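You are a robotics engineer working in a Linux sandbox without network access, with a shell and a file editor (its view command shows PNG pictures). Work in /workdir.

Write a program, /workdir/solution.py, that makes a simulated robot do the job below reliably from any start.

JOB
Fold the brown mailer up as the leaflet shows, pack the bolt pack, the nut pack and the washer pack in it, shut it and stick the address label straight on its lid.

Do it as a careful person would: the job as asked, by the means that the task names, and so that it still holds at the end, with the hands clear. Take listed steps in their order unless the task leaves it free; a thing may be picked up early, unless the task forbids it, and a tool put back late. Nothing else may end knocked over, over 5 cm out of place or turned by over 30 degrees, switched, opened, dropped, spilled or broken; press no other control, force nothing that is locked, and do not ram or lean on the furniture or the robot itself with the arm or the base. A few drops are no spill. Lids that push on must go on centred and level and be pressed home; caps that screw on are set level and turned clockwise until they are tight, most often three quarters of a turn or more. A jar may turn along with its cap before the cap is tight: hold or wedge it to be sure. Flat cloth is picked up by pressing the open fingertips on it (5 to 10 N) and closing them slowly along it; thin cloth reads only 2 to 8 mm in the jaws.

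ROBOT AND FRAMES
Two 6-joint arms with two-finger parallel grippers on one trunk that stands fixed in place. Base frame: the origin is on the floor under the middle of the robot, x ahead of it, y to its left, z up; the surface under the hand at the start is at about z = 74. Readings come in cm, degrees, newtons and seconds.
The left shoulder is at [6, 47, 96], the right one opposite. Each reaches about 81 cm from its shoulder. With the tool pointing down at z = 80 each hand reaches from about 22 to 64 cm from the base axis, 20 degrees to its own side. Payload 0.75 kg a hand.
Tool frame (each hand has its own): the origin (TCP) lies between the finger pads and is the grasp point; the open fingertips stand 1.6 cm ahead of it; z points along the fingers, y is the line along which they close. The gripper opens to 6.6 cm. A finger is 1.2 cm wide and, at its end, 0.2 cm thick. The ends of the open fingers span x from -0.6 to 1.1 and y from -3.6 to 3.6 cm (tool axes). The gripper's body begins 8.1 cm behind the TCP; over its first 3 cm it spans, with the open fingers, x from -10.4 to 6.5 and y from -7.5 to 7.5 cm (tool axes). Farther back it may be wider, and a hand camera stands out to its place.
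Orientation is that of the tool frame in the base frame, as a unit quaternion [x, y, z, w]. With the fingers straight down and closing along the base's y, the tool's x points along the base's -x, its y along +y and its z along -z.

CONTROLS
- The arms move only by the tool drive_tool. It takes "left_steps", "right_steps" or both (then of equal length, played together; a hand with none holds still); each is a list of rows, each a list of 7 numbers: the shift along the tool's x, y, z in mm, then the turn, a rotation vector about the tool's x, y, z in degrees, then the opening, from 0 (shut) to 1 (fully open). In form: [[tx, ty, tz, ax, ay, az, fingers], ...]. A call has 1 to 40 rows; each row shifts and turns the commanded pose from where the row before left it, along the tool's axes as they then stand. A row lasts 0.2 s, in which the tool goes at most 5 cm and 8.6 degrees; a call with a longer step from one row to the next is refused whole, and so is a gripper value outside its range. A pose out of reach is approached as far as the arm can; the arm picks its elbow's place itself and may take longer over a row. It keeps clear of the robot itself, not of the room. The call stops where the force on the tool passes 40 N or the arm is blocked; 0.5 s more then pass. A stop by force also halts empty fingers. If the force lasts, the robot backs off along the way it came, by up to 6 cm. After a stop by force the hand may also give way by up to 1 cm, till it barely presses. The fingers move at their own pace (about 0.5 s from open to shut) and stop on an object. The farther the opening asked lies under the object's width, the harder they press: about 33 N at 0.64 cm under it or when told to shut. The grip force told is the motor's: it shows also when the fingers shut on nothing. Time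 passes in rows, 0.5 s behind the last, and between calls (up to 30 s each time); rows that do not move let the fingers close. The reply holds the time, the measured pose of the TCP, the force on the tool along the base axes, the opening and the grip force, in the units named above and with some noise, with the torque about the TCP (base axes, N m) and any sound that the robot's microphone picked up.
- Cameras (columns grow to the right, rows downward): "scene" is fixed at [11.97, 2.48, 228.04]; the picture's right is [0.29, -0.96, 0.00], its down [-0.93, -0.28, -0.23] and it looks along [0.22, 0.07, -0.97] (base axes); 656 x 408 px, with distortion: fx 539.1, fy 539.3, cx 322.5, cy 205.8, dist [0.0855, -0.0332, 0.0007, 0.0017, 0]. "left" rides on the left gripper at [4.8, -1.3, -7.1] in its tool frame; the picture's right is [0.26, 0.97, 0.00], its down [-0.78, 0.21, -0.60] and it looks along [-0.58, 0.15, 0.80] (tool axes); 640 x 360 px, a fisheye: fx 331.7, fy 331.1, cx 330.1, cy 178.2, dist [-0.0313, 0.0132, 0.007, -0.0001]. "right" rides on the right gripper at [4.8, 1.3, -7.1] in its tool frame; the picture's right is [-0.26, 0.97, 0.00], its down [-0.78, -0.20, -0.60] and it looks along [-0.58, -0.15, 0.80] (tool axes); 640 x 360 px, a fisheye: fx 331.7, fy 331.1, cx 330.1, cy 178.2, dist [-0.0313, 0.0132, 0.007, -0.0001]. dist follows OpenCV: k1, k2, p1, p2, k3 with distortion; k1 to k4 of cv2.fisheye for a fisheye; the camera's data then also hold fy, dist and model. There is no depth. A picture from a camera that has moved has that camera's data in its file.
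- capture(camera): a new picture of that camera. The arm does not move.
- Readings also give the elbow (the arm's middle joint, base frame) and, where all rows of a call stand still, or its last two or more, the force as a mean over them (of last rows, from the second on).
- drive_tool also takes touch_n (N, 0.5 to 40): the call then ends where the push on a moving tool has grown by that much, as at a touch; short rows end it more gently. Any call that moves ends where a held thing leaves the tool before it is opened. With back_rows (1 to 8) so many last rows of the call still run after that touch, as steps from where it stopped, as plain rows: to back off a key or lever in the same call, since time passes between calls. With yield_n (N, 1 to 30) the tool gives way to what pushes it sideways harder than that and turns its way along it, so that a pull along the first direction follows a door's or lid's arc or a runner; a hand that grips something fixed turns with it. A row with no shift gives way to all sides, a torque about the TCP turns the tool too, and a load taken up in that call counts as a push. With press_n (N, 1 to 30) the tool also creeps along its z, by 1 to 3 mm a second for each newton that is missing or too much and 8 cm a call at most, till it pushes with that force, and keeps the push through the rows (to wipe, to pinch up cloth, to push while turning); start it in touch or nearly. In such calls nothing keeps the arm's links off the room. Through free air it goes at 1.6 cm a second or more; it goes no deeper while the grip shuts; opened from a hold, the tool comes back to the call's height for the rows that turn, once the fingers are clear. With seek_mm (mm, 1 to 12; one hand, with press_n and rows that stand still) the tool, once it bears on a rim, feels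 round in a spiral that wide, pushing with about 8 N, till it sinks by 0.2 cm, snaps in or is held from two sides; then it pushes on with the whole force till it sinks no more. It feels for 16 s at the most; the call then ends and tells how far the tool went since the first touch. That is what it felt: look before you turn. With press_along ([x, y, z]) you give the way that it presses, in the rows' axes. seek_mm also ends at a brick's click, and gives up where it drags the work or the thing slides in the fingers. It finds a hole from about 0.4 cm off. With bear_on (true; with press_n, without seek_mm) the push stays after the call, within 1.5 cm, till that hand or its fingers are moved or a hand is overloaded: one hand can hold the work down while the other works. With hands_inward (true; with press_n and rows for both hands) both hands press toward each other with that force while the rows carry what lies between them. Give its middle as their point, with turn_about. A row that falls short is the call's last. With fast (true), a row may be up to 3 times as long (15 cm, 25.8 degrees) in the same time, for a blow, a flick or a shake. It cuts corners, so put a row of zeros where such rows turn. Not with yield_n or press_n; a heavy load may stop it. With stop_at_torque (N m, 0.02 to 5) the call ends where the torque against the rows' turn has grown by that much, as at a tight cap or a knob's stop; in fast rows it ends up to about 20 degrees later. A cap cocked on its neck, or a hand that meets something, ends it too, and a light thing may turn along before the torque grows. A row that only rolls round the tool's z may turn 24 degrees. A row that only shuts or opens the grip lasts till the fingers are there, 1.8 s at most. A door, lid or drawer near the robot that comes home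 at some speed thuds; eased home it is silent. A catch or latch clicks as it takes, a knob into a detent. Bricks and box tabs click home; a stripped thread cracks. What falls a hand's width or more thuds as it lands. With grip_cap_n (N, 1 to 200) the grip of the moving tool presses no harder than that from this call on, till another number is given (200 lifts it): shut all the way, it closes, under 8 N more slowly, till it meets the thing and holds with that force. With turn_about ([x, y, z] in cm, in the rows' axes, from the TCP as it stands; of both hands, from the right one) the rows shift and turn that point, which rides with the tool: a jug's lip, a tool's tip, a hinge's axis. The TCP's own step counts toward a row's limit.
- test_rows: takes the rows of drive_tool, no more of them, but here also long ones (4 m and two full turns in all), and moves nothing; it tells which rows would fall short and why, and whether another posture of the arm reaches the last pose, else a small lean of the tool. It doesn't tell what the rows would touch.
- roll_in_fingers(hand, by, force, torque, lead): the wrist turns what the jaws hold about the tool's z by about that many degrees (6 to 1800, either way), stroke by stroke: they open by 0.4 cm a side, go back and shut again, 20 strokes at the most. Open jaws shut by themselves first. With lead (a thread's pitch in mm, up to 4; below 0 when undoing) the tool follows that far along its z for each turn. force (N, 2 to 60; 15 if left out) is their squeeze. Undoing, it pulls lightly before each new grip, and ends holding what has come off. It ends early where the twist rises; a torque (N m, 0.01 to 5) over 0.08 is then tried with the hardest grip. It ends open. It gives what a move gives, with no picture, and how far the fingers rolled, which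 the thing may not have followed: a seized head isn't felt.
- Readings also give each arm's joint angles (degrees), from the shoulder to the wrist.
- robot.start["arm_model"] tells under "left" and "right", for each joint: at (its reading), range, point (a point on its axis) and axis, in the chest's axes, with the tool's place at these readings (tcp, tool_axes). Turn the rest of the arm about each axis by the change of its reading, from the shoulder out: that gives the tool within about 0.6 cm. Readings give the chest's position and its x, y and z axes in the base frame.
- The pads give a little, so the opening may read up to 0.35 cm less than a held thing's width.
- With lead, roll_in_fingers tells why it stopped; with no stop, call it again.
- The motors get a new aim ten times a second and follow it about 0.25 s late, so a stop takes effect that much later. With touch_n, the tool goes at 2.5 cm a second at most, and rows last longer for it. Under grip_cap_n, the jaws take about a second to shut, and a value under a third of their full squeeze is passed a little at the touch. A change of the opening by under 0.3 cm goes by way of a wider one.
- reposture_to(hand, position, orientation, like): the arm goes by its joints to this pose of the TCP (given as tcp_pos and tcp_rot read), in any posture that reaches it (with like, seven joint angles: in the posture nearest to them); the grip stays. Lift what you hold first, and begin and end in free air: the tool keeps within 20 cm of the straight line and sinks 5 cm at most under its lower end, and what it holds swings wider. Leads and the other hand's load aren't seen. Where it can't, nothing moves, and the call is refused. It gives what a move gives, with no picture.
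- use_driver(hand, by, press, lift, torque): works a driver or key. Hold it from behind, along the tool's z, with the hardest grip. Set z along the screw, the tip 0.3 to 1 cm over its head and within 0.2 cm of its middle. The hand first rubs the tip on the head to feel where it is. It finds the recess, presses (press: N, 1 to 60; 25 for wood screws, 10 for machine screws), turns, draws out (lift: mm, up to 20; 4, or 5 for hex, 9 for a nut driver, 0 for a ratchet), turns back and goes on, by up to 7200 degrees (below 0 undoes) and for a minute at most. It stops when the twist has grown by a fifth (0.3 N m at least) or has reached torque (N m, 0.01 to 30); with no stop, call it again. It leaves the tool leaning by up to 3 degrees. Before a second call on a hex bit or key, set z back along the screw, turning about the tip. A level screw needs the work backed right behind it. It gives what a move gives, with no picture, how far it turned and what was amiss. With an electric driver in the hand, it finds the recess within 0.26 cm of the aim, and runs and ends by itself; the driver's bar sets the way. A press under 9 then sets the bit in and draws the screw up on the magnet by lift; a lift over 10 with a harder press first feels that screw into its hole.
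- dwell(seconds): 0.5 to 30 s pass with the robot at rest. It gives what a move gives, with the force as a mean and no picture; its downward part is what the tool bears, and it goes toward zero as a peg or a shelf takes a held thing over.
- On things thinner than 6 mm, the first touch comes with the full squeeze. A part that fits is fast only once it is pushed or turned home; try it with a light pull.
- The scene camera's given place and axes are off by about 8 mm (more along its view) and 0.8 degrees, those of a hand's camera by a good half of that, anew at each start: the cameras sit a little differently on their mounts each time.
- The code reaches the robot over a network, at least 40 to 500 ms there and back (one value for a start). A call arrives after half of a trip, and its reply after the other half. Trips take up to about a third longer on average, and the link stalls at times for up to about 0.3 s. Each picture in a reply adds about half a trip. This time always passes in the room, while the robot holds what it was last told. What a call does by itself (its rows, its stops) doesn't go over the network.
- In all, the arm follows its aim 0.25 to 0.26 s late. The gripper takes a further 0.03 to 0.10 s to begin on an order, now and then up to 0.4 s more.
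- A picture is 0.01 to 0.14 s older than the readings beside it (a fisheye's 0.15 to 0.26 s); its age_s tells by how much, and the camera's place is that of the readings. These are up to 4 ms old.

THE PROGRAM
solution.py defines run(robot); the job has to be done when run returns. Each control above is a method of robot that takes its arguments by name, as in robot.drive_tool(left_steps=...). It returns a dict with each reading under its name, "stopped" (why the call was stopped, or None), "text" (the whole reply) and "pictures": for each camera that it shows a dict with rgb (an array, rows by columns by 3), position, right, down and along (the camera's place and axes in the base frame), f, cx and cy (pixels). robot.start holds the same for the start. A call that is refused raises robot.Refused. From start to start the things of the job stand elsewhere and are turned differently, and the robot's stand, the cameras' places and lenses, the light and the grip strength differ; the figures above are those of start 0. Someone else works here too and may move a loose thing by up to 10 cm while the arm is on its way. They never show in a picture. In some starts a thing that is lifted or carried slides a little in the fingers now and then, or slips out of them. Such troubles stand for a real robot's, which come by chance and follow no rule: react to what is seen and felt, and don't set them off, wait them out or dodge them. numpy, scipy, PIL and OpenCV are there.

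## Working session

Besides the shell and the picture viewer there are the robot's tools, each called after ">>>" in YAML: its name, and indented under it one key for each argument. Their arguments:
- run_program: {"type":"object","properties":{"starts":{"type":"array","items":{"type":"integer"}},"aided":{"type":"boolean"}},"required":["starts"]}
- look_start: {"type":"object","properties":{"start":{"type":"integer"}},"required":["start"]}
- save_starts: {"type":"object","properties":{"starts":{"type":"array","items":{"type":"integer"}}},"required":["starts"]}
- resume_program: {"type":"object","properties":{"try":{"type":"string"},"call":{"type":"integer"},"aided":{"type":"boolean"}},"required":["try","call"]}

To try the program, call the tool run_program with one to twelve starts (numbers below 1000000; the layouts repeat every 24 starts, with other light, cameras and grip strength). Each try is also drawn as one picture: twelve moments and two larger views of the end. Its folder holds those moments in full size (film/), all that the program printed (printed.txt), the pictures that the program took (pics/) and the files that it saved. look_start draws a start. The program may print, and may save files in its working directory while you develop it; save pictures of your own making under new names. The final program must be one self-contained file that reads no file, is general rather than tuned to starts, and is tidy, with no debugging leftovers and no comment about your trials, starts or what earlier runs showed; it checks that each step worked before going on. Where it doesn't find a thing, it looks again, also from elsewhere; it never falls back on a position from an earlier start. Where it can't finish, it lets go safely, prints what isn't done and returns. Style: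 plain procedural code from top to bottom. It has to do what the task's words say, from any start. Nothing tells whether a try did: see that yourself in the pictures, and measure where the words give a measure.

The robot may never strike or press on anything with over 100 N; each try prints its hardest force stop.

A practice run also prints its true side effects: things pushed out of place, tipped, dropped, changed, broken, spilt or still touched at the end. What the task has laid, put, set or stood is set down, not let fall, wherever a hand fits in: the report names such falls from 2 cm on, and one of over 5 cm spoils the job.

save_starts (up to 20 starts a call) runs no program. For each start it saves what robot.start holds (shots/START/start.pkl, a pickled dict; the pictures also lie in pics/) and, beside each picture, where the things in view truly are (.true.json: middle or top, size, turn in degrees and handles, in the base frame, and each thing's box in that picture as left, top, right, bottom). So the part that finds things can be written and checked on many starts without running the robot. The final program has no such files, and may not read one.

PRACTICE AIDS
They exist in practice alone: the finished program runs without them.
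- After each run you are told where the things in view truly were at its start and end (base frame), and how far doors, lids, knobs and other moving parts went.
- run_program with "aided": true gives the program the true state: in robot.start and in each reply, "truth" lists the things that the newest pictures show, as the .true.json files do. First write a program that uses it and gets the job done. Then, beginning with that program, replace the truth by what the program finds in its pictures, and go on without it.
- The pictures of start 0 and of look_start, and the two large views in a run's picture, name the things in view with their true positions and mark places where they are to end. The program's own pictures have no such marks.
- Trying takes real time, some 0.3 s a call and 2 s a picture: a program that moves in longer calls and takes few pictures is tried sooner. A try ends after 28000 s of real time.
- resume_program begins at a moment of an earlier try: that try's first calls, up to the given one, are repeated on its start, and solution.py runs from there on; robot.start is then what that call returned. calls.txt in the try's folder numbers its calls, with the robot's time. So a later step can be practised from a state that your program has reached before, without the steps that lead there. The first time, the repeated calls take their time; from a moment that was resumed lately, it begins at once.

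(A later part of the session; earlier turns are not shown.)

View /workdir/v/sc0.png

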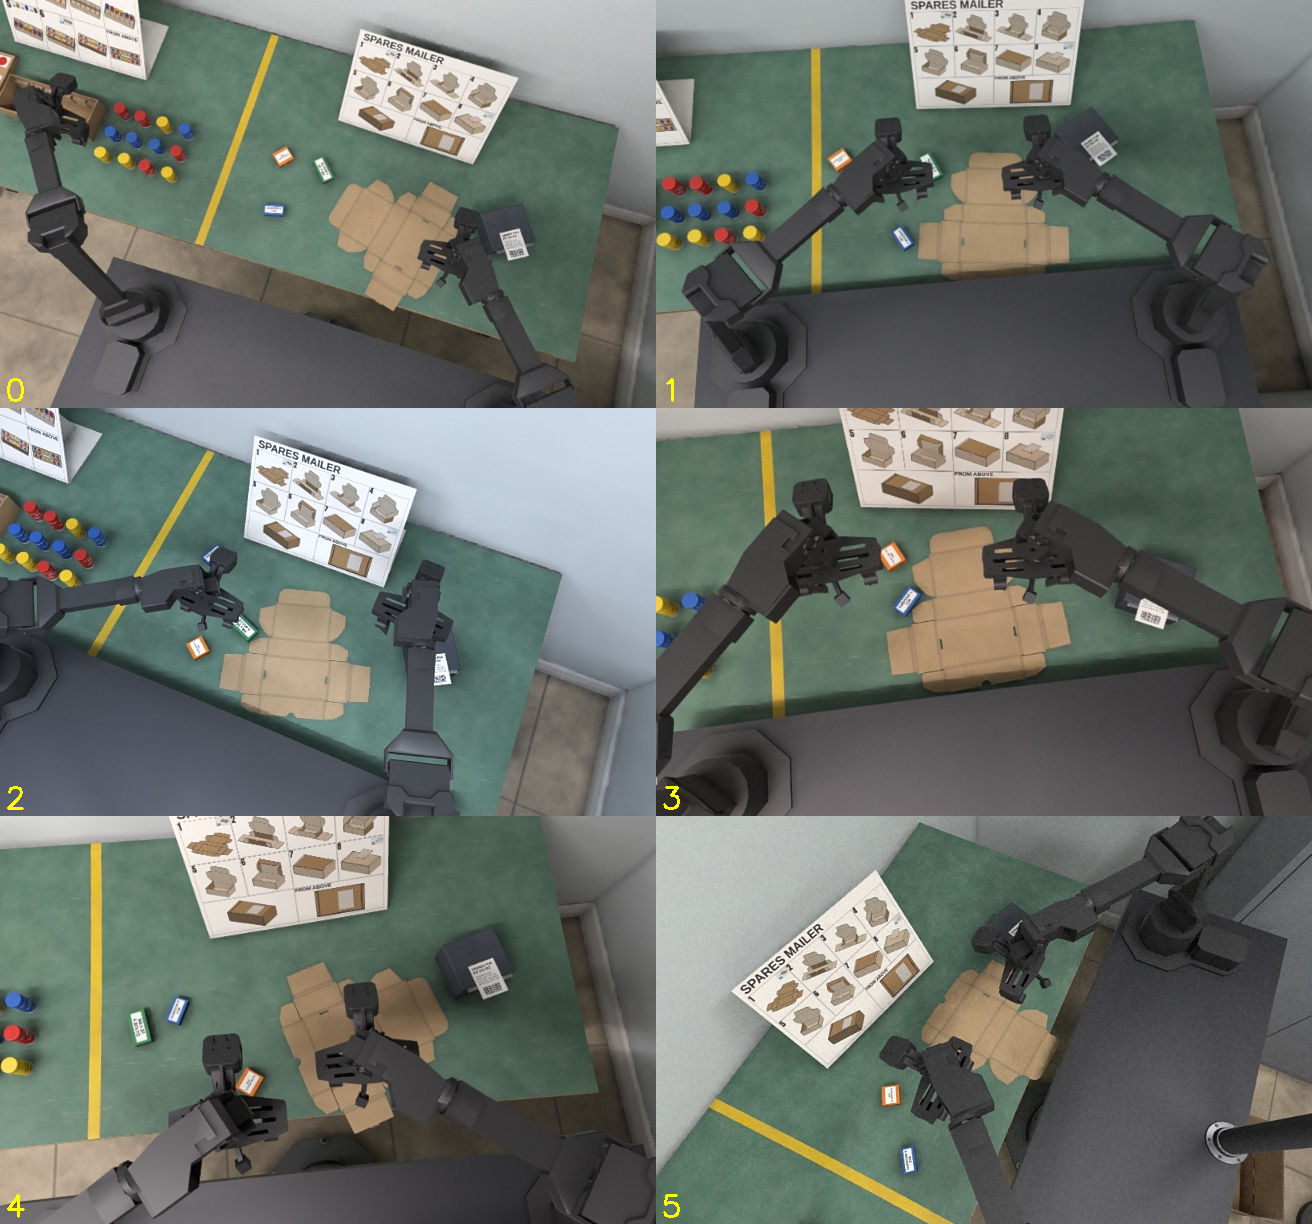

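View /workdir/v/sc1.png

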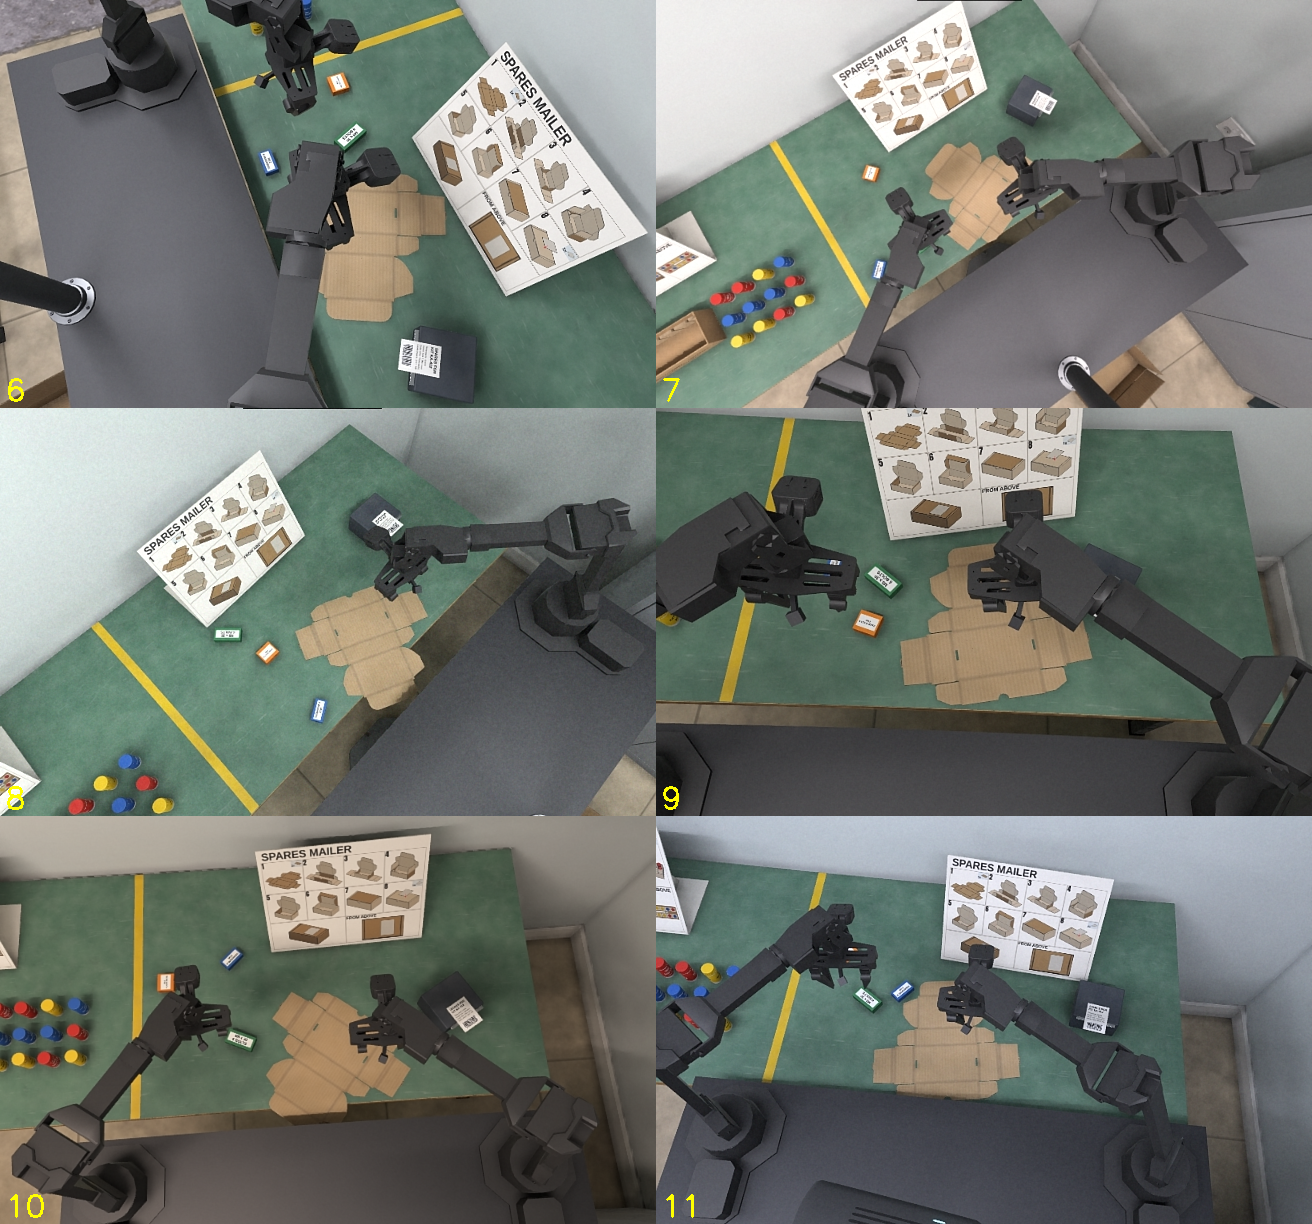

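```bash
cd /workdir; python3 - <<'E'
import json, numpy as np, collections
acc=collections.defaultdict(list)
oth={}
for s in range(24):
  for cam in ('scene','left','right'):
    d=json.load(open(f'shots/{s}/pics/000_{cam}.true.json'))
    th={t['name']:t for t in d['things']}
    for n,t in th.items():
        if 'mailer' not in n and 'refill' not in n: oth[n]=t
    if 'brown mailer' not in th: continue
    m=th['brown mailer']; c=np.array(m['centre']); a=np.radians(m['yaw'])
    R=np.array([[np.cos(a),np.sin(a),0],[-np.sin(a),np.cos(a),0],[0,0,1]])
    for n,t in th.items():
        if 'pivot' in t:
            acc[n].append(np.r_[R@(np.array(t['centre'])-c),R@(np.array(t['pivot'])-c),R@np.array(t['axis']),t['shut_open'],t['now'], R@(np.array(t['handles'][0])-c) if 'handles' in t else [0,0,0]])
        if n=='brown mailer inside': acc[n].append(np.r_[R@(np.array(t['top'])-c),t['size']])
np.set_printoptions(precision=2,suppress=True,linewidth=200)
for n,v in sorted(acc.items()): print(f'{n:32s}',len(v),np.mean(v,0))
for n,t in oth.items(): print(t)
E
python3 - <<'E'
import pickle, cv2, numpy as np
ims=[]
for s,box in ((9,(200,0,440,140)),(6,(400,30,656,300)),(4,(160,0,400,130))):
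    im=pickle.load(open(f'/workdir/shots/{s}/start.pkl','rb'))['pictures']['scene']['rgb'][:,:,::-1]
    cv2.imwrite(f'/workdir/v/lf{s}.png',cv2.resize(im[box[1]:box[3],box[0]:box[2]],None,fx=4,fy=4,interpolation=cv2.INTER_CUBIC))
E
```

```text
brown mailer back wall           60 [ 0.01  7.67  0.    0.02  5.15  0.    1.   -0.    0.   90.    0.    0.    0.    0.    0.  ]
brown mailer front wall          51 [-0.01 -7.63  0.   -0.   -5.15  0.   -1.    0.    0.   90.    0.    0.    0.    0.    0.  ]
brown mailer inside              72 [ 0.01  0.4   0.2  12.7   7.6 ]
brown mailer left back ear       51 [-10.44   7.54   0.    -8.22   7.73   0.     0.     1.     0.    90.     0.     0.   -12.2    7.14   0.  ]
brown mailer left front ear      36 [-10.48  -7.48   0.    -8.25  -7.71   0.     0.     1.     0.    90.     0.     0.   -12.22  -7.1    0.  ]
brown mailer left inner wall     39 [-16.68   0.03   0.   -14.25   0.03   0.     0.     1.     0.    90.     0.     0.   -18.36   0.04   0.  ]
brown mailer left lid wing       24 [ -9.23  15.25   0.    -7.45  14.97   0.    -0.     1.     0.    90.     0.     0.   -10.77  16.35   0.  ]
brown mailer left outer wall     54 [-11.1    0.03   0.    -8.58   0.     0.     0.     1.     0.    90.     0.     0.     0.     0.     0.  ]
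brown mailer left wall top       48 [-13.92   0.02   0.   -13.58   0.02   0.     0.     1.     0.    90.     0.     0.     0.     0.     0.  ]
brown mailer lid                 33 [ 0.03 15.16  0.    0.03 10.15  0.    1.   -0.    0.   90.    0.    0.    0.    0.    0.  ]
brown mailer right back ear      51 [10.47  7.48  0.    8.26  7.7   0.   -0.   -1.    0.   90.    0.    0.   12.22  7.09  0.  ]
brown mailer right front ear     45 [10.46 -7.55  0.    8.22 -7.77  0.   -0.   -1.    0.   90.    0.    0.   12.2  -7.16  0.  ]
brown mailer right inner wall    45 [16.68 -0.05  0.   14.27 -0.03  0.   -0.   -1.    0.   90.    0.    0.   18.38 -0.05  0.  ]
brown mailer right lid wing      36 [ 9.27 15.23  0.    7.48 14.96  0.   -0.   -1.    0.   90.    0.    0.   10.78 16.33  0.  ]
brown mailer right outer wall    48 [11.1  -0.04  0.    8.59 -0.04  0.   -0.   -1.    0.   90.    0.    0.    0.    0.    0.  ]
brown mailer right wall top      42 [13.95 -0.03  0.   13.58 -0.05  0.   -0.   -1.    0.   90.    0.    0.    0.    0.    0.  ]
brown mailer tuck flap           15 [ 0.09 22.26  0.    0.05 20.14  0.    1.   -0.    0.   90.    0.    0.    0.06 23.62  0.  ]
{'name': 'bolt pack', 'centre': [57.0, 23.7, 75.0], 'size': [7.6, 3.8, 2.0], 'yaw': 5.0, 'tilt': 0, 'foot_top_z': [74.0, 76.0], 'box': [565, 126, 592, 147]}
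{'name': 'nut pack', 'centre': [52.2, 31.9, 74.9], 'size': [4.8, 4.4, 1.8], 'yaw': -124.0, 'tilt': 0, 'foot_top_z': [74.0, 75.8], 'box': [597, 99, 635, 142]}
{'name': 'washer pack', 'centre': [62.0, 15.7, 74.9], 'size': [5.8, 3.2, 1.8], 'yaw': -20.0, 'tilt': 0, 'foot_top_z': [74.0, 75.8]}
{'name': 'address label', 'centre': [51.4, -34.0, 81.5], 'size': [5.6, 7.6, 0.0], 'yaw': -124.0, 'tilt': 0, 'foot_top_z': [81.5, 81.6]}
{'name': 'label feeder', 'centre': [33.9, -32.9, 77.7], 'size': [12.0, 11.8, 7.5], 'yaw': -107.0, 'tilt': 0, 'foot_top_z': [74.0, 81.5], 'box': [72, 44, 223, 177]}
```

View /workdir/v/lf6.png

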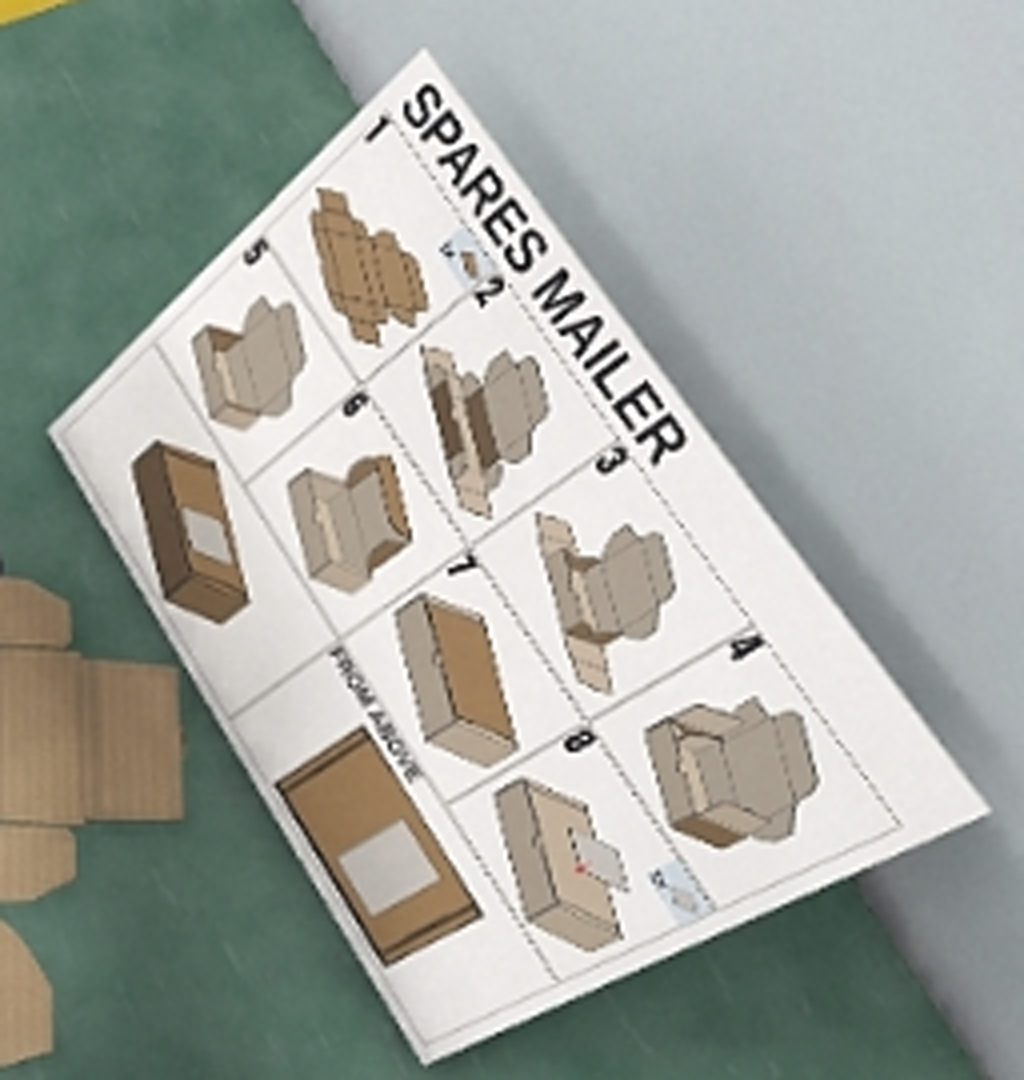

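```bash
cd /workdir; mkdir -p dev; cat > dev/lib0.py <<'E'
import numpy as np, cv2, pickle, time
from scipy.spatial.transform import Rotation as Rot
np.set_printoptions(precision=2, suppress=True, linewidth=200)
def unit(v):
    v=np.asarray(v,float); return v/np.linalg.norm(v)
def frame(z,y):
    z=unit(z); y=np.asarray(y,float); y=unit(y-z*(y@z)); return np.column_stack([np.cross(y,z),y,z])
def pose(r,h):
    return np.array(r[h+'_tcp_pos'],float), Rot.from_quat(r[h+'_tcp_rot']).as_matrix()
def rows(p0,R0,p1,R1,g,step=3.0,ang=8.0,n=None):
    rv=Rot.from_matrix(R0.T@R1).as_rotvec()
    if n is None: n=max(1,int(np.ceil(max(np.linalg.norm(p1-p0)/step,np.degrees(np.linalg.norm(rv))/ang))))
    out=[];R=R0
    for i in range(n):
        out.append([*(R.T@(p1-p0)/n*10),*np.degrees(rv/n),g]); R=R@Rot.from_rotvec(rv/n).as_matrix()
    return [[float(x) for x in r] for r in out]
E
cat > dev/e1.py <<'E'
def run(robot):
    S={'r':robot.start}
    def go(h,p,R,g=1.0,**k):
        p0,R0=pose(S['r'],h)
        t=time.time()
        r=robot.drive_tool(**{h+'_steps':rows(p0,R0,np.array(p,float),R,g)},**k); S['r']=r
        p1,R1=pose(r,h)
        print(h,'goal',p,'err',p1-p,np.degrees(Rot.from_matrix(R1@R.T).as_rotvec()),'F',r[h+'_ft_force'],r['stopped'],'clock',r['clock'],list(r['pictures']),round(time.time()-t,2))
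        return r
    D=frame([0,0,-1],[0,1,0])
    r=go('right',[45,-10,100],D)
    print(r['text']); print(r.keys()); print(r.get('truth'))
    for i in range(3):
        r=robot.drive_tool(right_steps=[[0,0,0,0,0,0,1]]*2); S['r']=r; print('still',r['right_tcp_pos'],r['right_tcp_rot'],r['right_ft_force'])
    r=robot.capture(camera='right'); print(r['text'])
    # leaflet
    go('right',[58,-5,100],frame([0.9,0,-0.3],[0,1,0])); robot.capture(camera='right')
    go('right',[63,-12,92],frame([0.95,0,-0.05],[0,1,0])); robot.capture(camera='right')
    go('right',[63,4,92],frame([0.95,0,-0.05],[0,1,0])); robot.capture(camera='right')
    go('right',[50,-10,95],frame([0.6,0,-0.8],[0,1,0])); robot.capture(camera='right')
    go('right',[42,-10,85],frame([0.6,0,-0.8],[0,1,0])); robot.capture(camera='right')
    go('right',[42,-35,95],D); robot.capture(camera='right')
    go('right',[38,-35,88],frame([0.95,0,-0.3],[0,1,0])); robot.capture(camera='right')
    go('right',[42,-10,100],D,0)
    robot.capture(camera='right')
    go('left',[42,15,100],frame([0,-1,0.5],[1,0,0])) ; robot.capture(camera='left'); robot.capture(camera='scene')
E
cat dev/lib0.py dev/e1.py > solution.py; python3 -c "import mujoco; print(mujoco.__version__)"
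```

```text
3.10.0
```

>>> run_program:
  starts: [9]
  aided: true

```text
start 9: the program ran to its end; ended at 27 s after 24 calls; force stops 1, the hardest at 40 N; side effects: none; picture: runs/003_start9/film.png
truly, at the start (base frame, cm): brown mailer middle [35.3, -9.4, 74.1], turned -79.0 degrees; bolt pack middle [49.6, 14.9, 75.0], turned 52.0 degrees; brown mailer inside top [35.7, -9.3, 74.3], turned -79.0 degrees; nut pack middle [39.8, 17.0, 74.9], turned -108.0 degrees; washer pack middle [52.6, 25.6, 74.9], turned -7.0 degrees; address label middle [45.0, -28.2, 81.5], turned -118.0 degrees; brown mailer front wall middle [27.8, -10.8, 74.1], turned to 0.0 degrees (shut 90.0, open 0.0); brown mailer right outer wall middle [37.3, -20.3, 74.1], turned to -0.0 degrees (shut 90.0, open 0.0); brown mailer right front ear middle [29.8, -21.1, 74.1], turned to -0.0 degrees (shut 90.0, open 0.0); brown mailer back wall middle [42.9, -8.0, 74.1], turned to -0.0 degrees (shut 90.0, open 0.0); brown mailer right wall top middle [37.9, -23.1, 74.1], turned to -0.0 degrees (shut 90.0, open 0.0); brown mailer right back ear middle [44.6, -18.3, 74.1], turned to 0.0 degrees (shut 90.0, open 0.0); brown mailer right inner wall middle [38.4, -25.8, 74.1], turned to 0.0 degrees (shut 90.0, open 0.0); brown mailer left outer wall middle [33.3, 1.5, 74.1], turned to -0.0 degrees (shut 90.0, open 0.0); brown mailer left front ear middle [26.0, -0.5, 74.1], turned to -0.0 degrees (shut 90.0, open 0.0); brown mailer left back ear middle [40.8, 2.3, 74.1], turned to 0.0 degrees (shut 90.0, open 0.0)
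truly, at the end (base frame, cm): brown mailer middle [35.3, -9.4, 74.1], turned -79.0 degrees; bolt pack middle [49.6, 14.9, 75.0], turned 52.0 degrees; brown mailer inside top [35.7, -9.3, 74.3], turned -79.0 degrees; nut pack middle [39.8, 17.0, 74.9], turned -108.0 degrees; washer pack middle [52.6, 25.6, 74.9], turned -7.0 degrees; address label middle [45.0, -28.2, 81.5], turned -118.0 degrees; brown mailer back wall middle [42.9, -8.0, 74.1], turned to -0.0 degrees (shut 90.0, open 0.0); brown mailer right back ear middle [44.6, -18.3, 74.1], turned to 0.0 degrees (shut 90.0, open 0.0); brown mailer lid middle [50.2, -6.6, 74.1], turned to -0.0 degrees (shut 90.0, open 0.0); brown mailer right outer wall middle [37.3, -20.3, 74.1], turned to -0.0 degrees (shut 90.0, open 0.0); brown mailer right lid wing middle [52.0, -15.7, 74.1], turned to 0.0 degrees (shut 90.0, open 0.0); brown mailer left inner wall middle [32.3, 7.0, 74.1], turned to 0.0 degrees (shut 90.0, open 0.0); brown mailer left back ear middle [40.8, 2.3, 74.1], turned to 0.0 degrees (shut 90.0, open 0.0); brown mailer left wall top middle [32.8, 4.3, 74.1], turned to -0.0 degrees (shut 90.0, open 0.0); brown mailer right wall top middle [37.9, -23.1, 74.1], turned to -0.0 degrees (shut 90.0, open 0.0); brown mailer left lid wing middle [48.6, 2.5, 74.1], turned to 0.0 degrees (shut 90.0, open 0.0)
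truly, parts that move: brown mailer front wall turns from 90 (shut) to 0 (open) degrees: 0 at the start, 0 to 0 on the way, 0 at the end; brown mailer right outer wall turns from 90 (shut) to 0 (open) degrees: -0 at the start, -0 to -0 on the way, -0 at the end; brown mailer right front ear turns from 90 (shut) to 0 (open) degrees: -0 at the start, -0 to -0 on the way, -0 at the end; brown mailer back wall turns from 90 (shut) to 0 (open) degrees: -0 at the start, -0 to -0 on the way, -0 at the end; brown mailer right wall top turns from 90 (shut) to 0 (open) degrees: -0 at the start, -0 to -0 on the way, -0 at the end; brown mailer right back ear turns from 90 (shut) to 0 (open) degrees: 0 at the start, 0 to 0 on the way, 0 at the end; brown mailer right inner wall turns from 90 (shut) to 0 (open) degrees: 0 at the start, 0 to 0 on the way, 0 at the end; brown mailer left outer wall turns from 90 (shut) to 0 (open) degrees: -0 at the start, -0 to -0 on the way, -0 at the end
l', 'centre': [37.3, -20.3, 74.1], 'moves': 'turns', 'axis': [-0.98, -0.18, 0.0], 'pivot': [36.9, -17.8, 74.1], 'now': -0.0, 'shut_open': [90.0, 0.0]}, {'name': 'brown mailer left back ear', 'centre': [40.8, 2.3, 74.1], 'handles': [[40.1, 3.9, 74.1]], 'moves': 'turns', 'axis': [0.98, 0.18, 0.0], 'pivot': [41.4, 0.1, 74.1], 'now': 0.0, 'shut_open': [90.0, 0.0]}, {'name': 'brown mailer left lid wing', 'centre': [48.6, 2.5, 74.1], 'handles': [[49.4, 4.2, 74.1]], 'moves': 'turns', 'axis': [0.98, 0.18, 0.0], 'pivot': [48.7, 0.7, 74.1], 'now': 0.0, 'shut_open': [90.0, 0.0]}, {'name': 'brown mailer tuck flap', 'centre': [57.2, -5.3, 74.1], 'handles': [[58.5, -5.1, 74.1]], 'moves': 'turns', 'axis': [0.18, -0.98, 0.0], 'pivot': [55.1, -5.7, 74.1], 'now': -0.0, 'shut_open': [90.0, 0.0]}, {'name': 'brown mailer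 right wall top', 'centre': [37.9, -23.1, 74.1], 'moves': 'turns', 'axis': [-0.98, -0.18, 0.0], 'pivot': [37.8, -22.8, 74.1], 'now': -0.0, 'shut_open': [90.0, 0.0]}, {'name': 'label feeder', 'centre': [48.9, -30.3, 77.7], 'size': [12.0, 11.8, 7.5], 'yaw': -118.0, 'tilt': 0, 'foot_top_z': [74.0, 81.5]}]
still [44.57, -9.92, 100.08] [0.0, 1.0, 0.0, -0.002] [-13.3, -12.1, -5.6]
still [44.59, -9.92, 100.09] [0.0, 1.0, 0.0, -0.002] [-12.4, -10.7, -4.8]
still [44.6, -9.92, 100.09] [0.0, 1.0, 0.0, -0.002] [-12.3, -10.7, -5.3]
taken
right goal [58, -5, 100] err [ 0.45 -0.52 -0.24] [-0.01  0.53 -0.57] F [-8.0, -9.6, 0.7] None clock 7.1 [] 3.52
right goal [63, -12, 92] err [0.07 0.8  0.31] [ 0.26 -0.42  0.56] F [-2.2, -1.0, 4.5] None clock 8.7 [] 2.01
right goal [63, 4, 92] err [ 0.27 -4.75  2.88] [ 1.15 -1.72  0.46] F [5.3, 6.5, -0.6] stopped in row 6 (right hand): the force on the tool passed its limit at 40 N (the readings are from after the stop); the commanded pose is now the measured one clock 10.9 [] 2.79
right goal [50, -10, 95] err [ 0.33  0.32 -0.6 ] [-0.25  0.04  0.04] F [7.8, 10.6, -1.4] None clock 13.1 [] 2.93
right goal [42, -10, 85] err [-0.21 -0.44  0.43] [-0.18 -0.07 -0.18] F [5.0, 7.6, -2.7] None clock 14.8 [] 1.79
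right goal [42, -35, 95] err [-0.24  0.05 -0.81] [1.03 0.69 0.  ] F [1.3, 1.1, -4.8] None clock 17.3 [] 3.07
right goal [38, -35, 88] err [ 0.59 -0.09  1.11] [ 0.39 -1.43 -0.14] F [2.3, 0.6, 4.5] None clock 20.2 [] 3.77
right goal [42, -10, 100] err [-0.56  0.1  -0.79] [-0.8  -0.11  0.46] F [-9.9, -9.2, -3.1] None clock 22.9 [] 3.81
left goal [42, 15, 100] err [-0.18 -0.32  0.32] [-0.03  1.06 -0.01] F [-5.5, 1.3, 3.8] None clock 27.2 [] 5.88
```

```bash
cd /workdir; ls runs/003_start9 runs/003_start9/*/; cut -c1-400 runs/003_start9/printed.txt | head -40; head -30 runs/003_start9/calls.txt | cut -c1-200
```

```text
runs/003_start9:
calls.txt
film
film.png
pics
printed.txt
solution.py

runs/003_start9/film/:
00_0s.png
01_7s.png
02_7s.png
03_13s.png
04_13s.png
05_20s.png
06_20s.png
07_27s.png
08_27s.png
09_27s.png
10_27s.png
11_27s.png

runs/003_start9/pics/:
000_left.json
000_left.png
000_right.json
000_right.png
000_scene.json
000_scene.png
005_right.json
005_right.png
008_right.json
008_right.png
010_right.json
010_right.png
012_right.json
012_right.png
015_right.json
015_right.png
017_right.json
017_right.png
019_right.json
019_right.png
022_right.json
022_right.png
024_right.json
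024_right.png
027_left.json
027_left.png
028_scene.json
028_scene.png
right goal [45, -10, 100] err [-0.47  0.02  0.03] [-0.11  0.23  0.  ] F [-11.9, -10.9, -5.2] None clock 1.6 [] 2.43
clock: 1.6
left_tcp_pos: [31.14, 16.9, 107.36]
left_tcp_rot: [0.002, 1.0, 0.008, -0.006]
left_ft_force: [1.9, -2.7, 1.8]
left_moment: [0.06, 0.08, -0.02]
left_finger_gap: 6.6
left_gripper_force: 0.0
left_joint angles: [50.2, 7.3, 0.0, 78.3, 0.0, 95.6, 49.9]
left_elbow: [12.19, 39.6, 124.98]
right_tcp_pos: [44.53, -9.98, 100.03]
right_tcp_rot: [0.0, 1.0, -0.001, -0.002]
right_ft_force: [-11.9, -10.9, -5.2]
right_moment: [-0.03, -0.07, -0.15]
right_finger_gap: 6.6
right_gripper_force: 0.2
right_joint angles: [43.8, 40.2, 0.0, 40.3, 0.1, 99.7, 43.8]
right_elbow: [23.29, -30.4, 115.1]
right joints allow a turn about the tool's z of: [130.0, -210.0]
chest position: [-0.01, -0.03, 96.01]
chest axes: [[1.0, 0.0, 0.0], [0.0, 1.0, 0.0], [0.0, 0.0, 1.0]]
dict_keys(['stopped', 'text', 'clock', 'left_tcp_pos', 'left_tcp_rot', 'left_ft_force', 'left_moment', 'left_finger_gap', 'left_gripper_force', 'left_joint angles', 'left_elbow', 'right_tcp_pos', 'right_tcp_rot', 'right_ft_force', 'right_moment', 'right_finger_gap', 'right_gripper_force', 'right_joint angles', 'right_elbow', "right joints allow a turn about the tool's z of", 'chest position', 'che
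[{'name': 'brown mailer', 'centre': [35.3, -9.4, 74.1], 'size': [17.1, 10.3, 0.3], 'yaw': -79.0, 'tilt': 0, 'foot_top_z': [74.0, 74.3]}, {'name': 'bolt pack', 'centre': [49.6, 14.9, 75.0], 'size': [7.6, 3.8, 2.0], 'yaw': 52.0, 'tilt': 0, 'foot_top_z': [74.0, 76.0]}, {'name': 'brown mailer inside', 'top': [35.7, -9.3, 74.3], 'size': [12.7, 7.6], 'yaw': -79.0}, {'name': 'nut pack', 'centre': [39.8, 
still [44.57, -9.92, 100.08] [0.0, 1.0, 0.0, -0.002] [-13.3, -12.1, -5.6]
still [44.59, -9.92, 100.09] [0.0, 1.0, 0.0, -0.002] [-12.4, -10.7, -4.8]
still [44.6, -9.92, 100.09] [0.0, 1.0, 0.0, -0.002] [-12.3, -10.7, -5.3]
taken
right goal [58, -5, 100] err [ 0.45 -0.52 -0.24] [-0.01  0.53 -0.57] F [-8.0, -9.6, 0.7] None clock 7.1 [] 3.52
right goal [63, -12, 92] err [0.07 0.8  0.31] [ 0.26 -0.42  0.56] F [-2.2, -1.0, 4.5] None clock 8.7 [] 2.01
right goal [63, 4, 92] err [ 0.27 -4.75  2.88] [ 1.15 -1.72  0.46] F [5.3, 6.5, -0.6] stopped in row 6 (right hand): the force on the tool passed its limit at 40 N (the readings are from after the stop); the commanded pose is now the measured one clock 10.9 [] 2.79
right goal [50, -10, 95] err [ 0.33  0.32 -0.6 ] [-0.25  0.04  0.04] F [7.8, 10.6, -1.4] None clock 13.1 [] 2.93
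right goal [42, -10, 85] err [-0.21 -0.44  0.43] [-0.18 -0.07 -0.18] F [5.0, 7.6, -2.7] None clock 14.8 [] 1.79
right goal [42, -35, 95] err [-0.24  0.05 -0.81] [1.03 0.69 0.  ] F [1.3, 1.1, -4.8] None clock 17.3 [] 3.07
right goal [38, -35, 88] err [ 0.59 -0.09  1.11] [ 0.39 -1.43 -0.14] F [2.3, 0.6, 4.5] None clock 20.2 [] 3.77
right goal [42, -10, 100] err [-0.56  0.1  -0.79] [-0.8  -0.11  0.46] F [-9.9, -9.2, -3.1] None clock 22.9 [] 3.81
left goal [42, 15, 100] err [-0.18 -0.32  0.32] [-0.03  1.06 -0.01] F [-5.5, 1.3, 3.8] None clock 27.2 [] 5.88
1 1.6 s drive_tool
2 2.6 s drive_tool
3 3.6 s drive_tool
4 4.6 s drive_tool
5 4.7 s capture
6 7.1 s drive_tool
7 7.2 s capture
8 8.7 s drive_tool
9 8.8 s capture
10 10.9 s drive_tool
11 11.0 s capture
12 13.1 s drive_tool
13 13.1 s capture
14 14.8 s drive_tool
15 14.9 s capture
16 17.3 s drive_tool
17 17.4 s capture
18 20.2 s drive_tool
19 20.3 s capture
20 22.9 s drive_tool
21 23.0 s capture
22 27.2 s drive_tool
23 27.3 s capture
24 27.4 s capture
```

View /workdir/runs/003_start9/film.png

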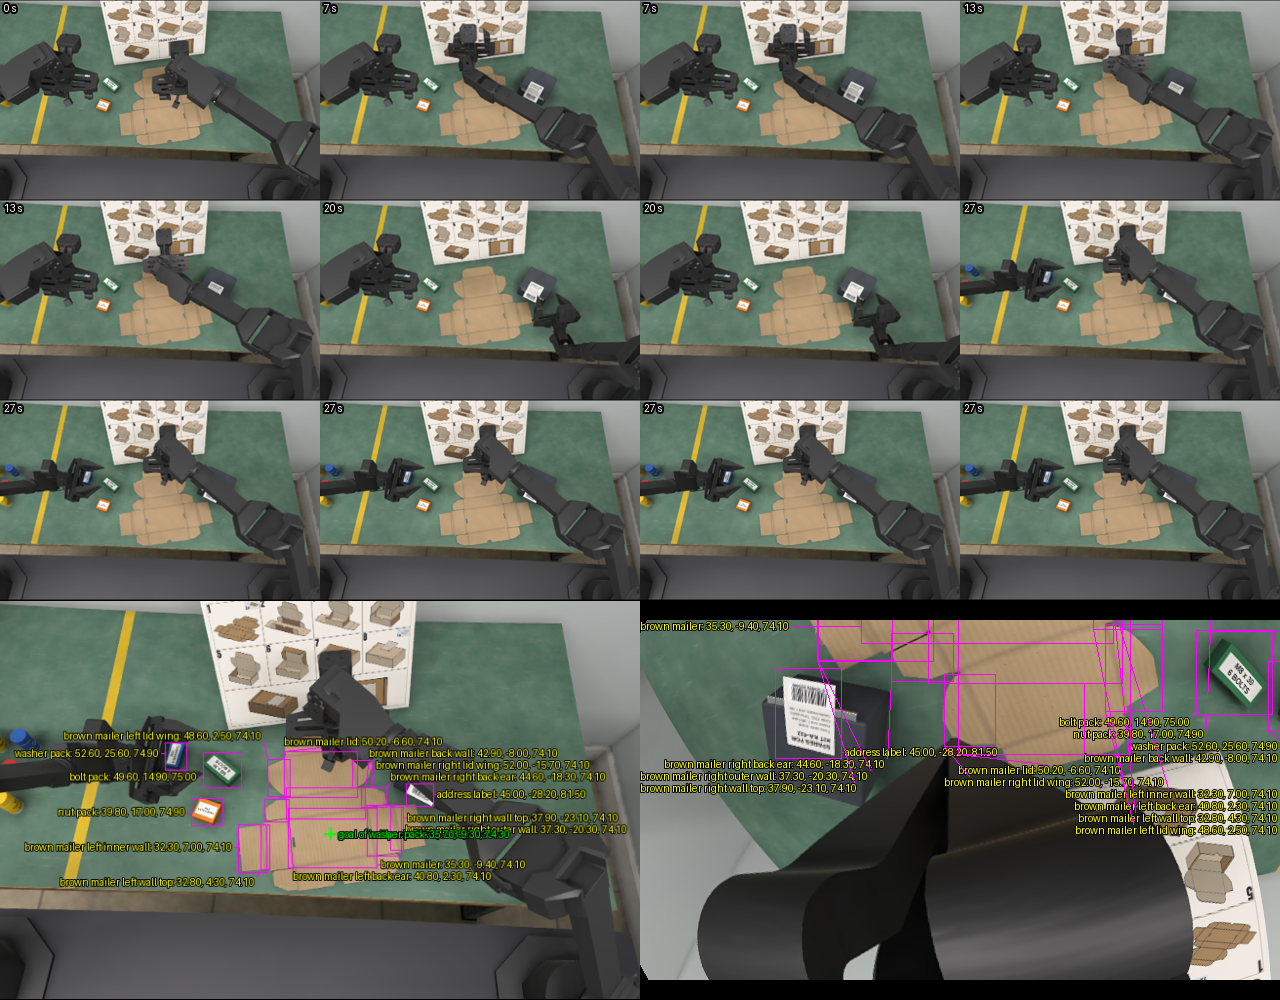

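```bash
cd /workdir; cat > dev/mont.py <<'E'
import sys, cv2, numpy as np, glob, os
def mont(files,out,cols=2,scale=1.0,flip=False):
    ims=[]
    for f in files:
        im=cv2.imread(f)
        if flip and 'scene' not in f: im=im[::-1,::-1].copy()
        im=cv2.resize(im,(int(640*scale),int(im.shape[0]*640*scale/im.shape[1])),interpolation=cv2.INTER_AREA if scale<1 else cv2.INTER_CUBIC)
        cv2.putText(im,os.path.basename(f)[:-4],(3,14),0,0.5,(0,255,255),1)
        ims.append(im)
    H=max(i.shape[0] for i in ims)
    ims=[np.pad(i,((0,H-i.shape[0]),(0,0),(0,0))) for i in ims]
    while len(ims)%cols: ims.append(ims[0]*0)
    cv2.imwrite(out,np.vstack([np.hstack(ims[i:i+cols]) for i in range(0,len(ims),cols)]))
if __name__=='__main__':
    mont(sys.argv[4:],'/workdir/v/m.png',int(sys.argv[1]),float(sys.argv[2]),sys.argv[3]=='f')
E
cd runs/003_start9/pics; python3 ../../../dev/mont.py 2 1 f 008_right.png 010_right.png 012_right.png 015_right.png 017_right.png 019_right.png 022_right.png 027_left.png
```

```text
(no output)
```

View /workdir/v/m.png

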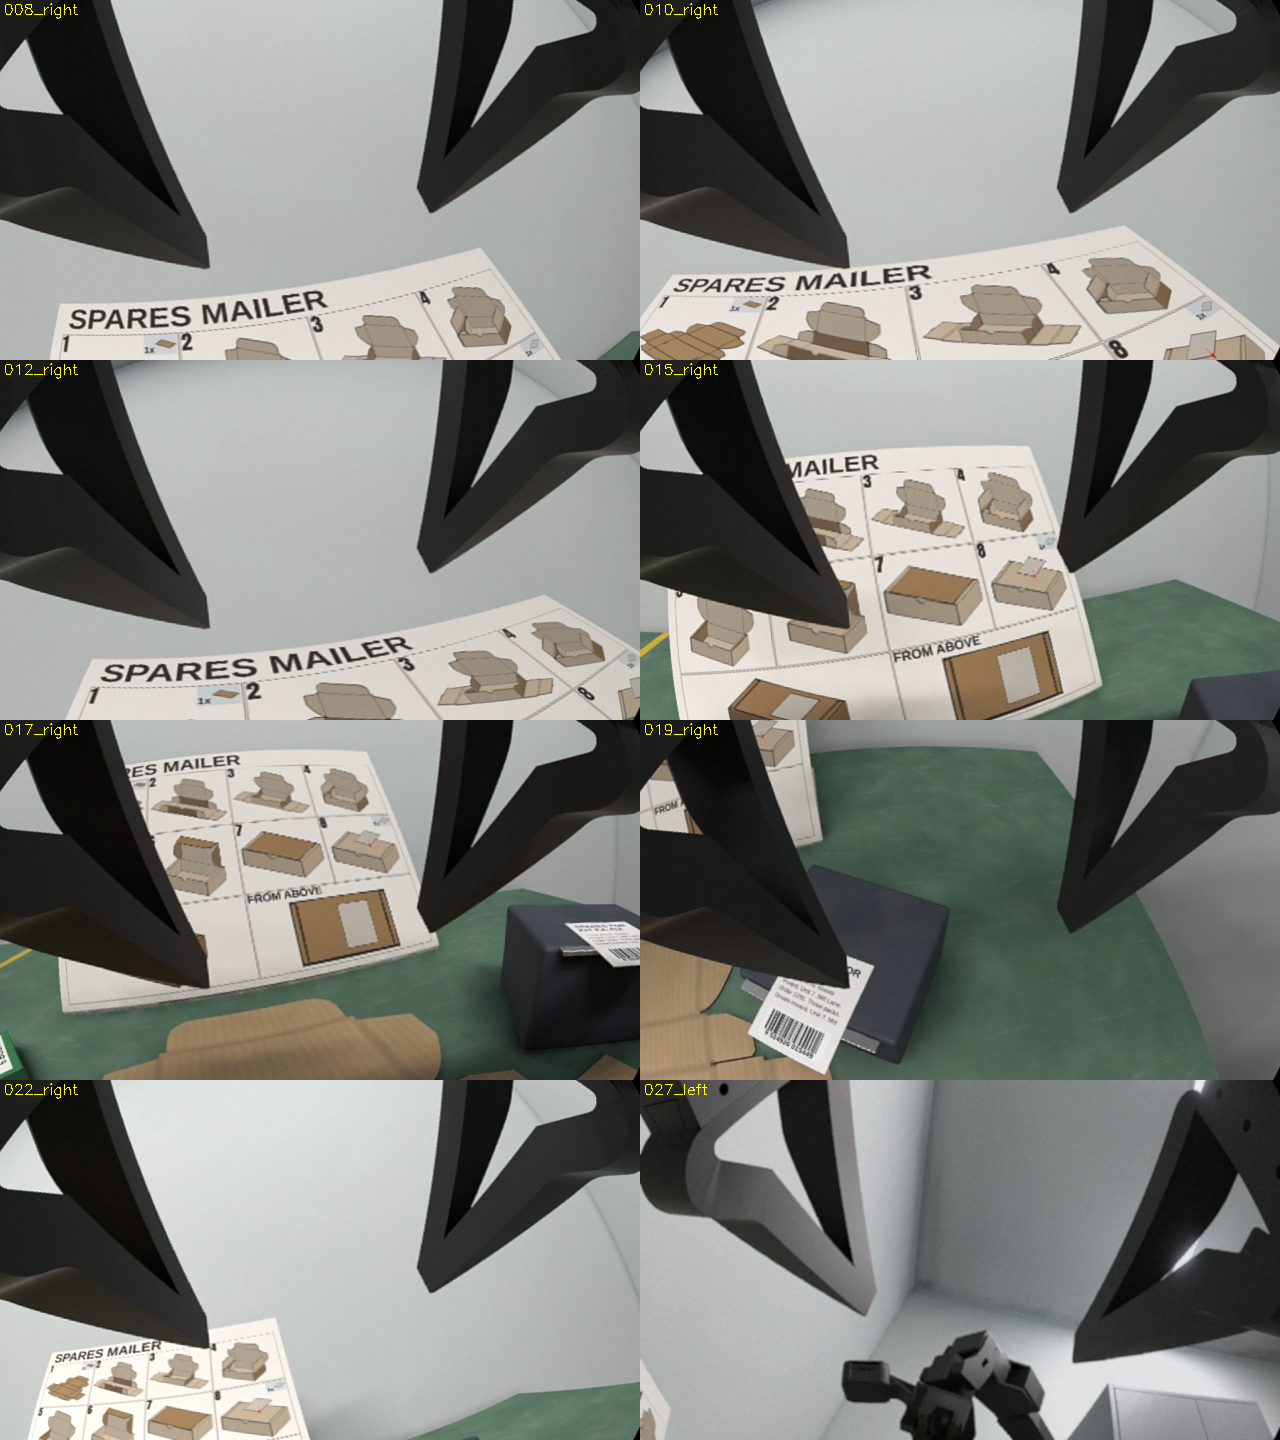

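```bash
cd /workdir; cat >> dev/lib0.py <<'E'
class G: pass
def init(robot):
    G.robot=robot; G.r=robot.start; G.cmd={h:pose(G.r,h) for h in('left','right')}; G.g={h:min(1,G.r[h+'_finger_gap']/6.6) for h in('left','right')}
def go(h,p,R=None,g=None,step=3.0,ang=8.0,n=None,v=True,**k):
    p0,R0=G.cmd[h]; p=np.array(p,float)
    if R is None: R=R0
    if g is None: g=G.g[h]
    G.g[h]=g
    rs=rows(p0,R0,p,R,g,step,ang,n)
    for i in range(0,len(rs),40):
        r=G.robot.drive_tool(**{h+'_steps':rs[i:i+40]},**k); G.r=r
        if r['stopped']: break
    p1,R1=pose(r,h)
    G.cmd[h]=(p,R) if not r['stopped'] else (p1,R1)
    if v: print(h,'goal',p,'err',p1-p,np.degrees(Rot.from_matrix(R1@R.T).as_rotvec()),'F',r[h+'_ft_force'],r['stopped'],'t',r['clock'])
    return r
def cap(c):
    r=G.robot.capture(camera=c); G.pic=r['pictures'][c]; 
    if 'truth' in r: G.r['truth']=r['truth']
    return r
def camgo(h,eye,target,up,**k):
    s=1 if h=='right' else -1
    pc=np.array([4.8,1.3*s,-7.1]); Rc=Rot.from_matrix(np.column_stack([[-.26*s,.97,0],[-.78,-.2*s,-.6],[-.58,-.15*s,.8]])).as_matrix()
    W=frame(np.array(target,float)-eye,up); R=W@Rc.T
    return go(h,np.array(eye)-R@pc,R,**k)
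def thing(n):
    for t in G.r['truth']:
        if t['name']==n: return t
def angles():
    return {t['name'][13:]:t['now'] for t in G.r['truth'] if 'now' in t}
DOWN=frame([0,0,-1],[0,1,0])
E
cat > dev/e2.py <<'E'
def run(robot):
    import os
    print(os.getcwd(), os.path.exists('/workdir/dev/lib0.py'), os.cpu_count(), time.time())
    init(robot)
    go('left',[35,30,100],DOWN)
    go('right',[36,-8,100],DOWN)
    for e,t in (([50,-5,97],[70,-3,83]),([50,5,92],[70,5,80]),([50,-12,92],[70,-12,80])):
        camgo('right',e,t,[1,0,1]); cap('right')
    camgo('right',[33,-9,108],[36,-9,74],[1,0,0]); cap('right')
    camgo('right',[34,-3,93],[34,0,74],[1,0,0]); cap('right')
    camgo('right',[50,-6,95],[53,-6,74],[1,0,0]); cap('right')
    go('right',[38,-9,90],DOWN,0)
    camgo('left',[38,22,93],[38,-9,95],[0,0,1]); cap('left')
    go('right',[38,-9,90],frame([0,0,-1],[1,0,0]),0); cap('left')
    go('right',[38,-9,90],None,1); cap('left')
    go('right',[38,-9,90],DOWN,1); cap('left')
    go('left',[35,30,100],DOWN)
    go('right',[36,-9,80],DOWN,0)
    for z in np.arange(77,72.9,-0.5):
        go('right',[36,-9,z],n=2)
    print(thing('brown mailer'))
    for y in np.arange(-8,-2.9,1):
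        go('right',[36,y,73],n=2); print(thing('brown mailer')['centre'],thing('brown mailer')['yaw'])
    go('right',[36,-3,80])
    print(time.time())
E
cat dev/lib0.py dev/e2.py > solution.py
```

```text
(no output)
```

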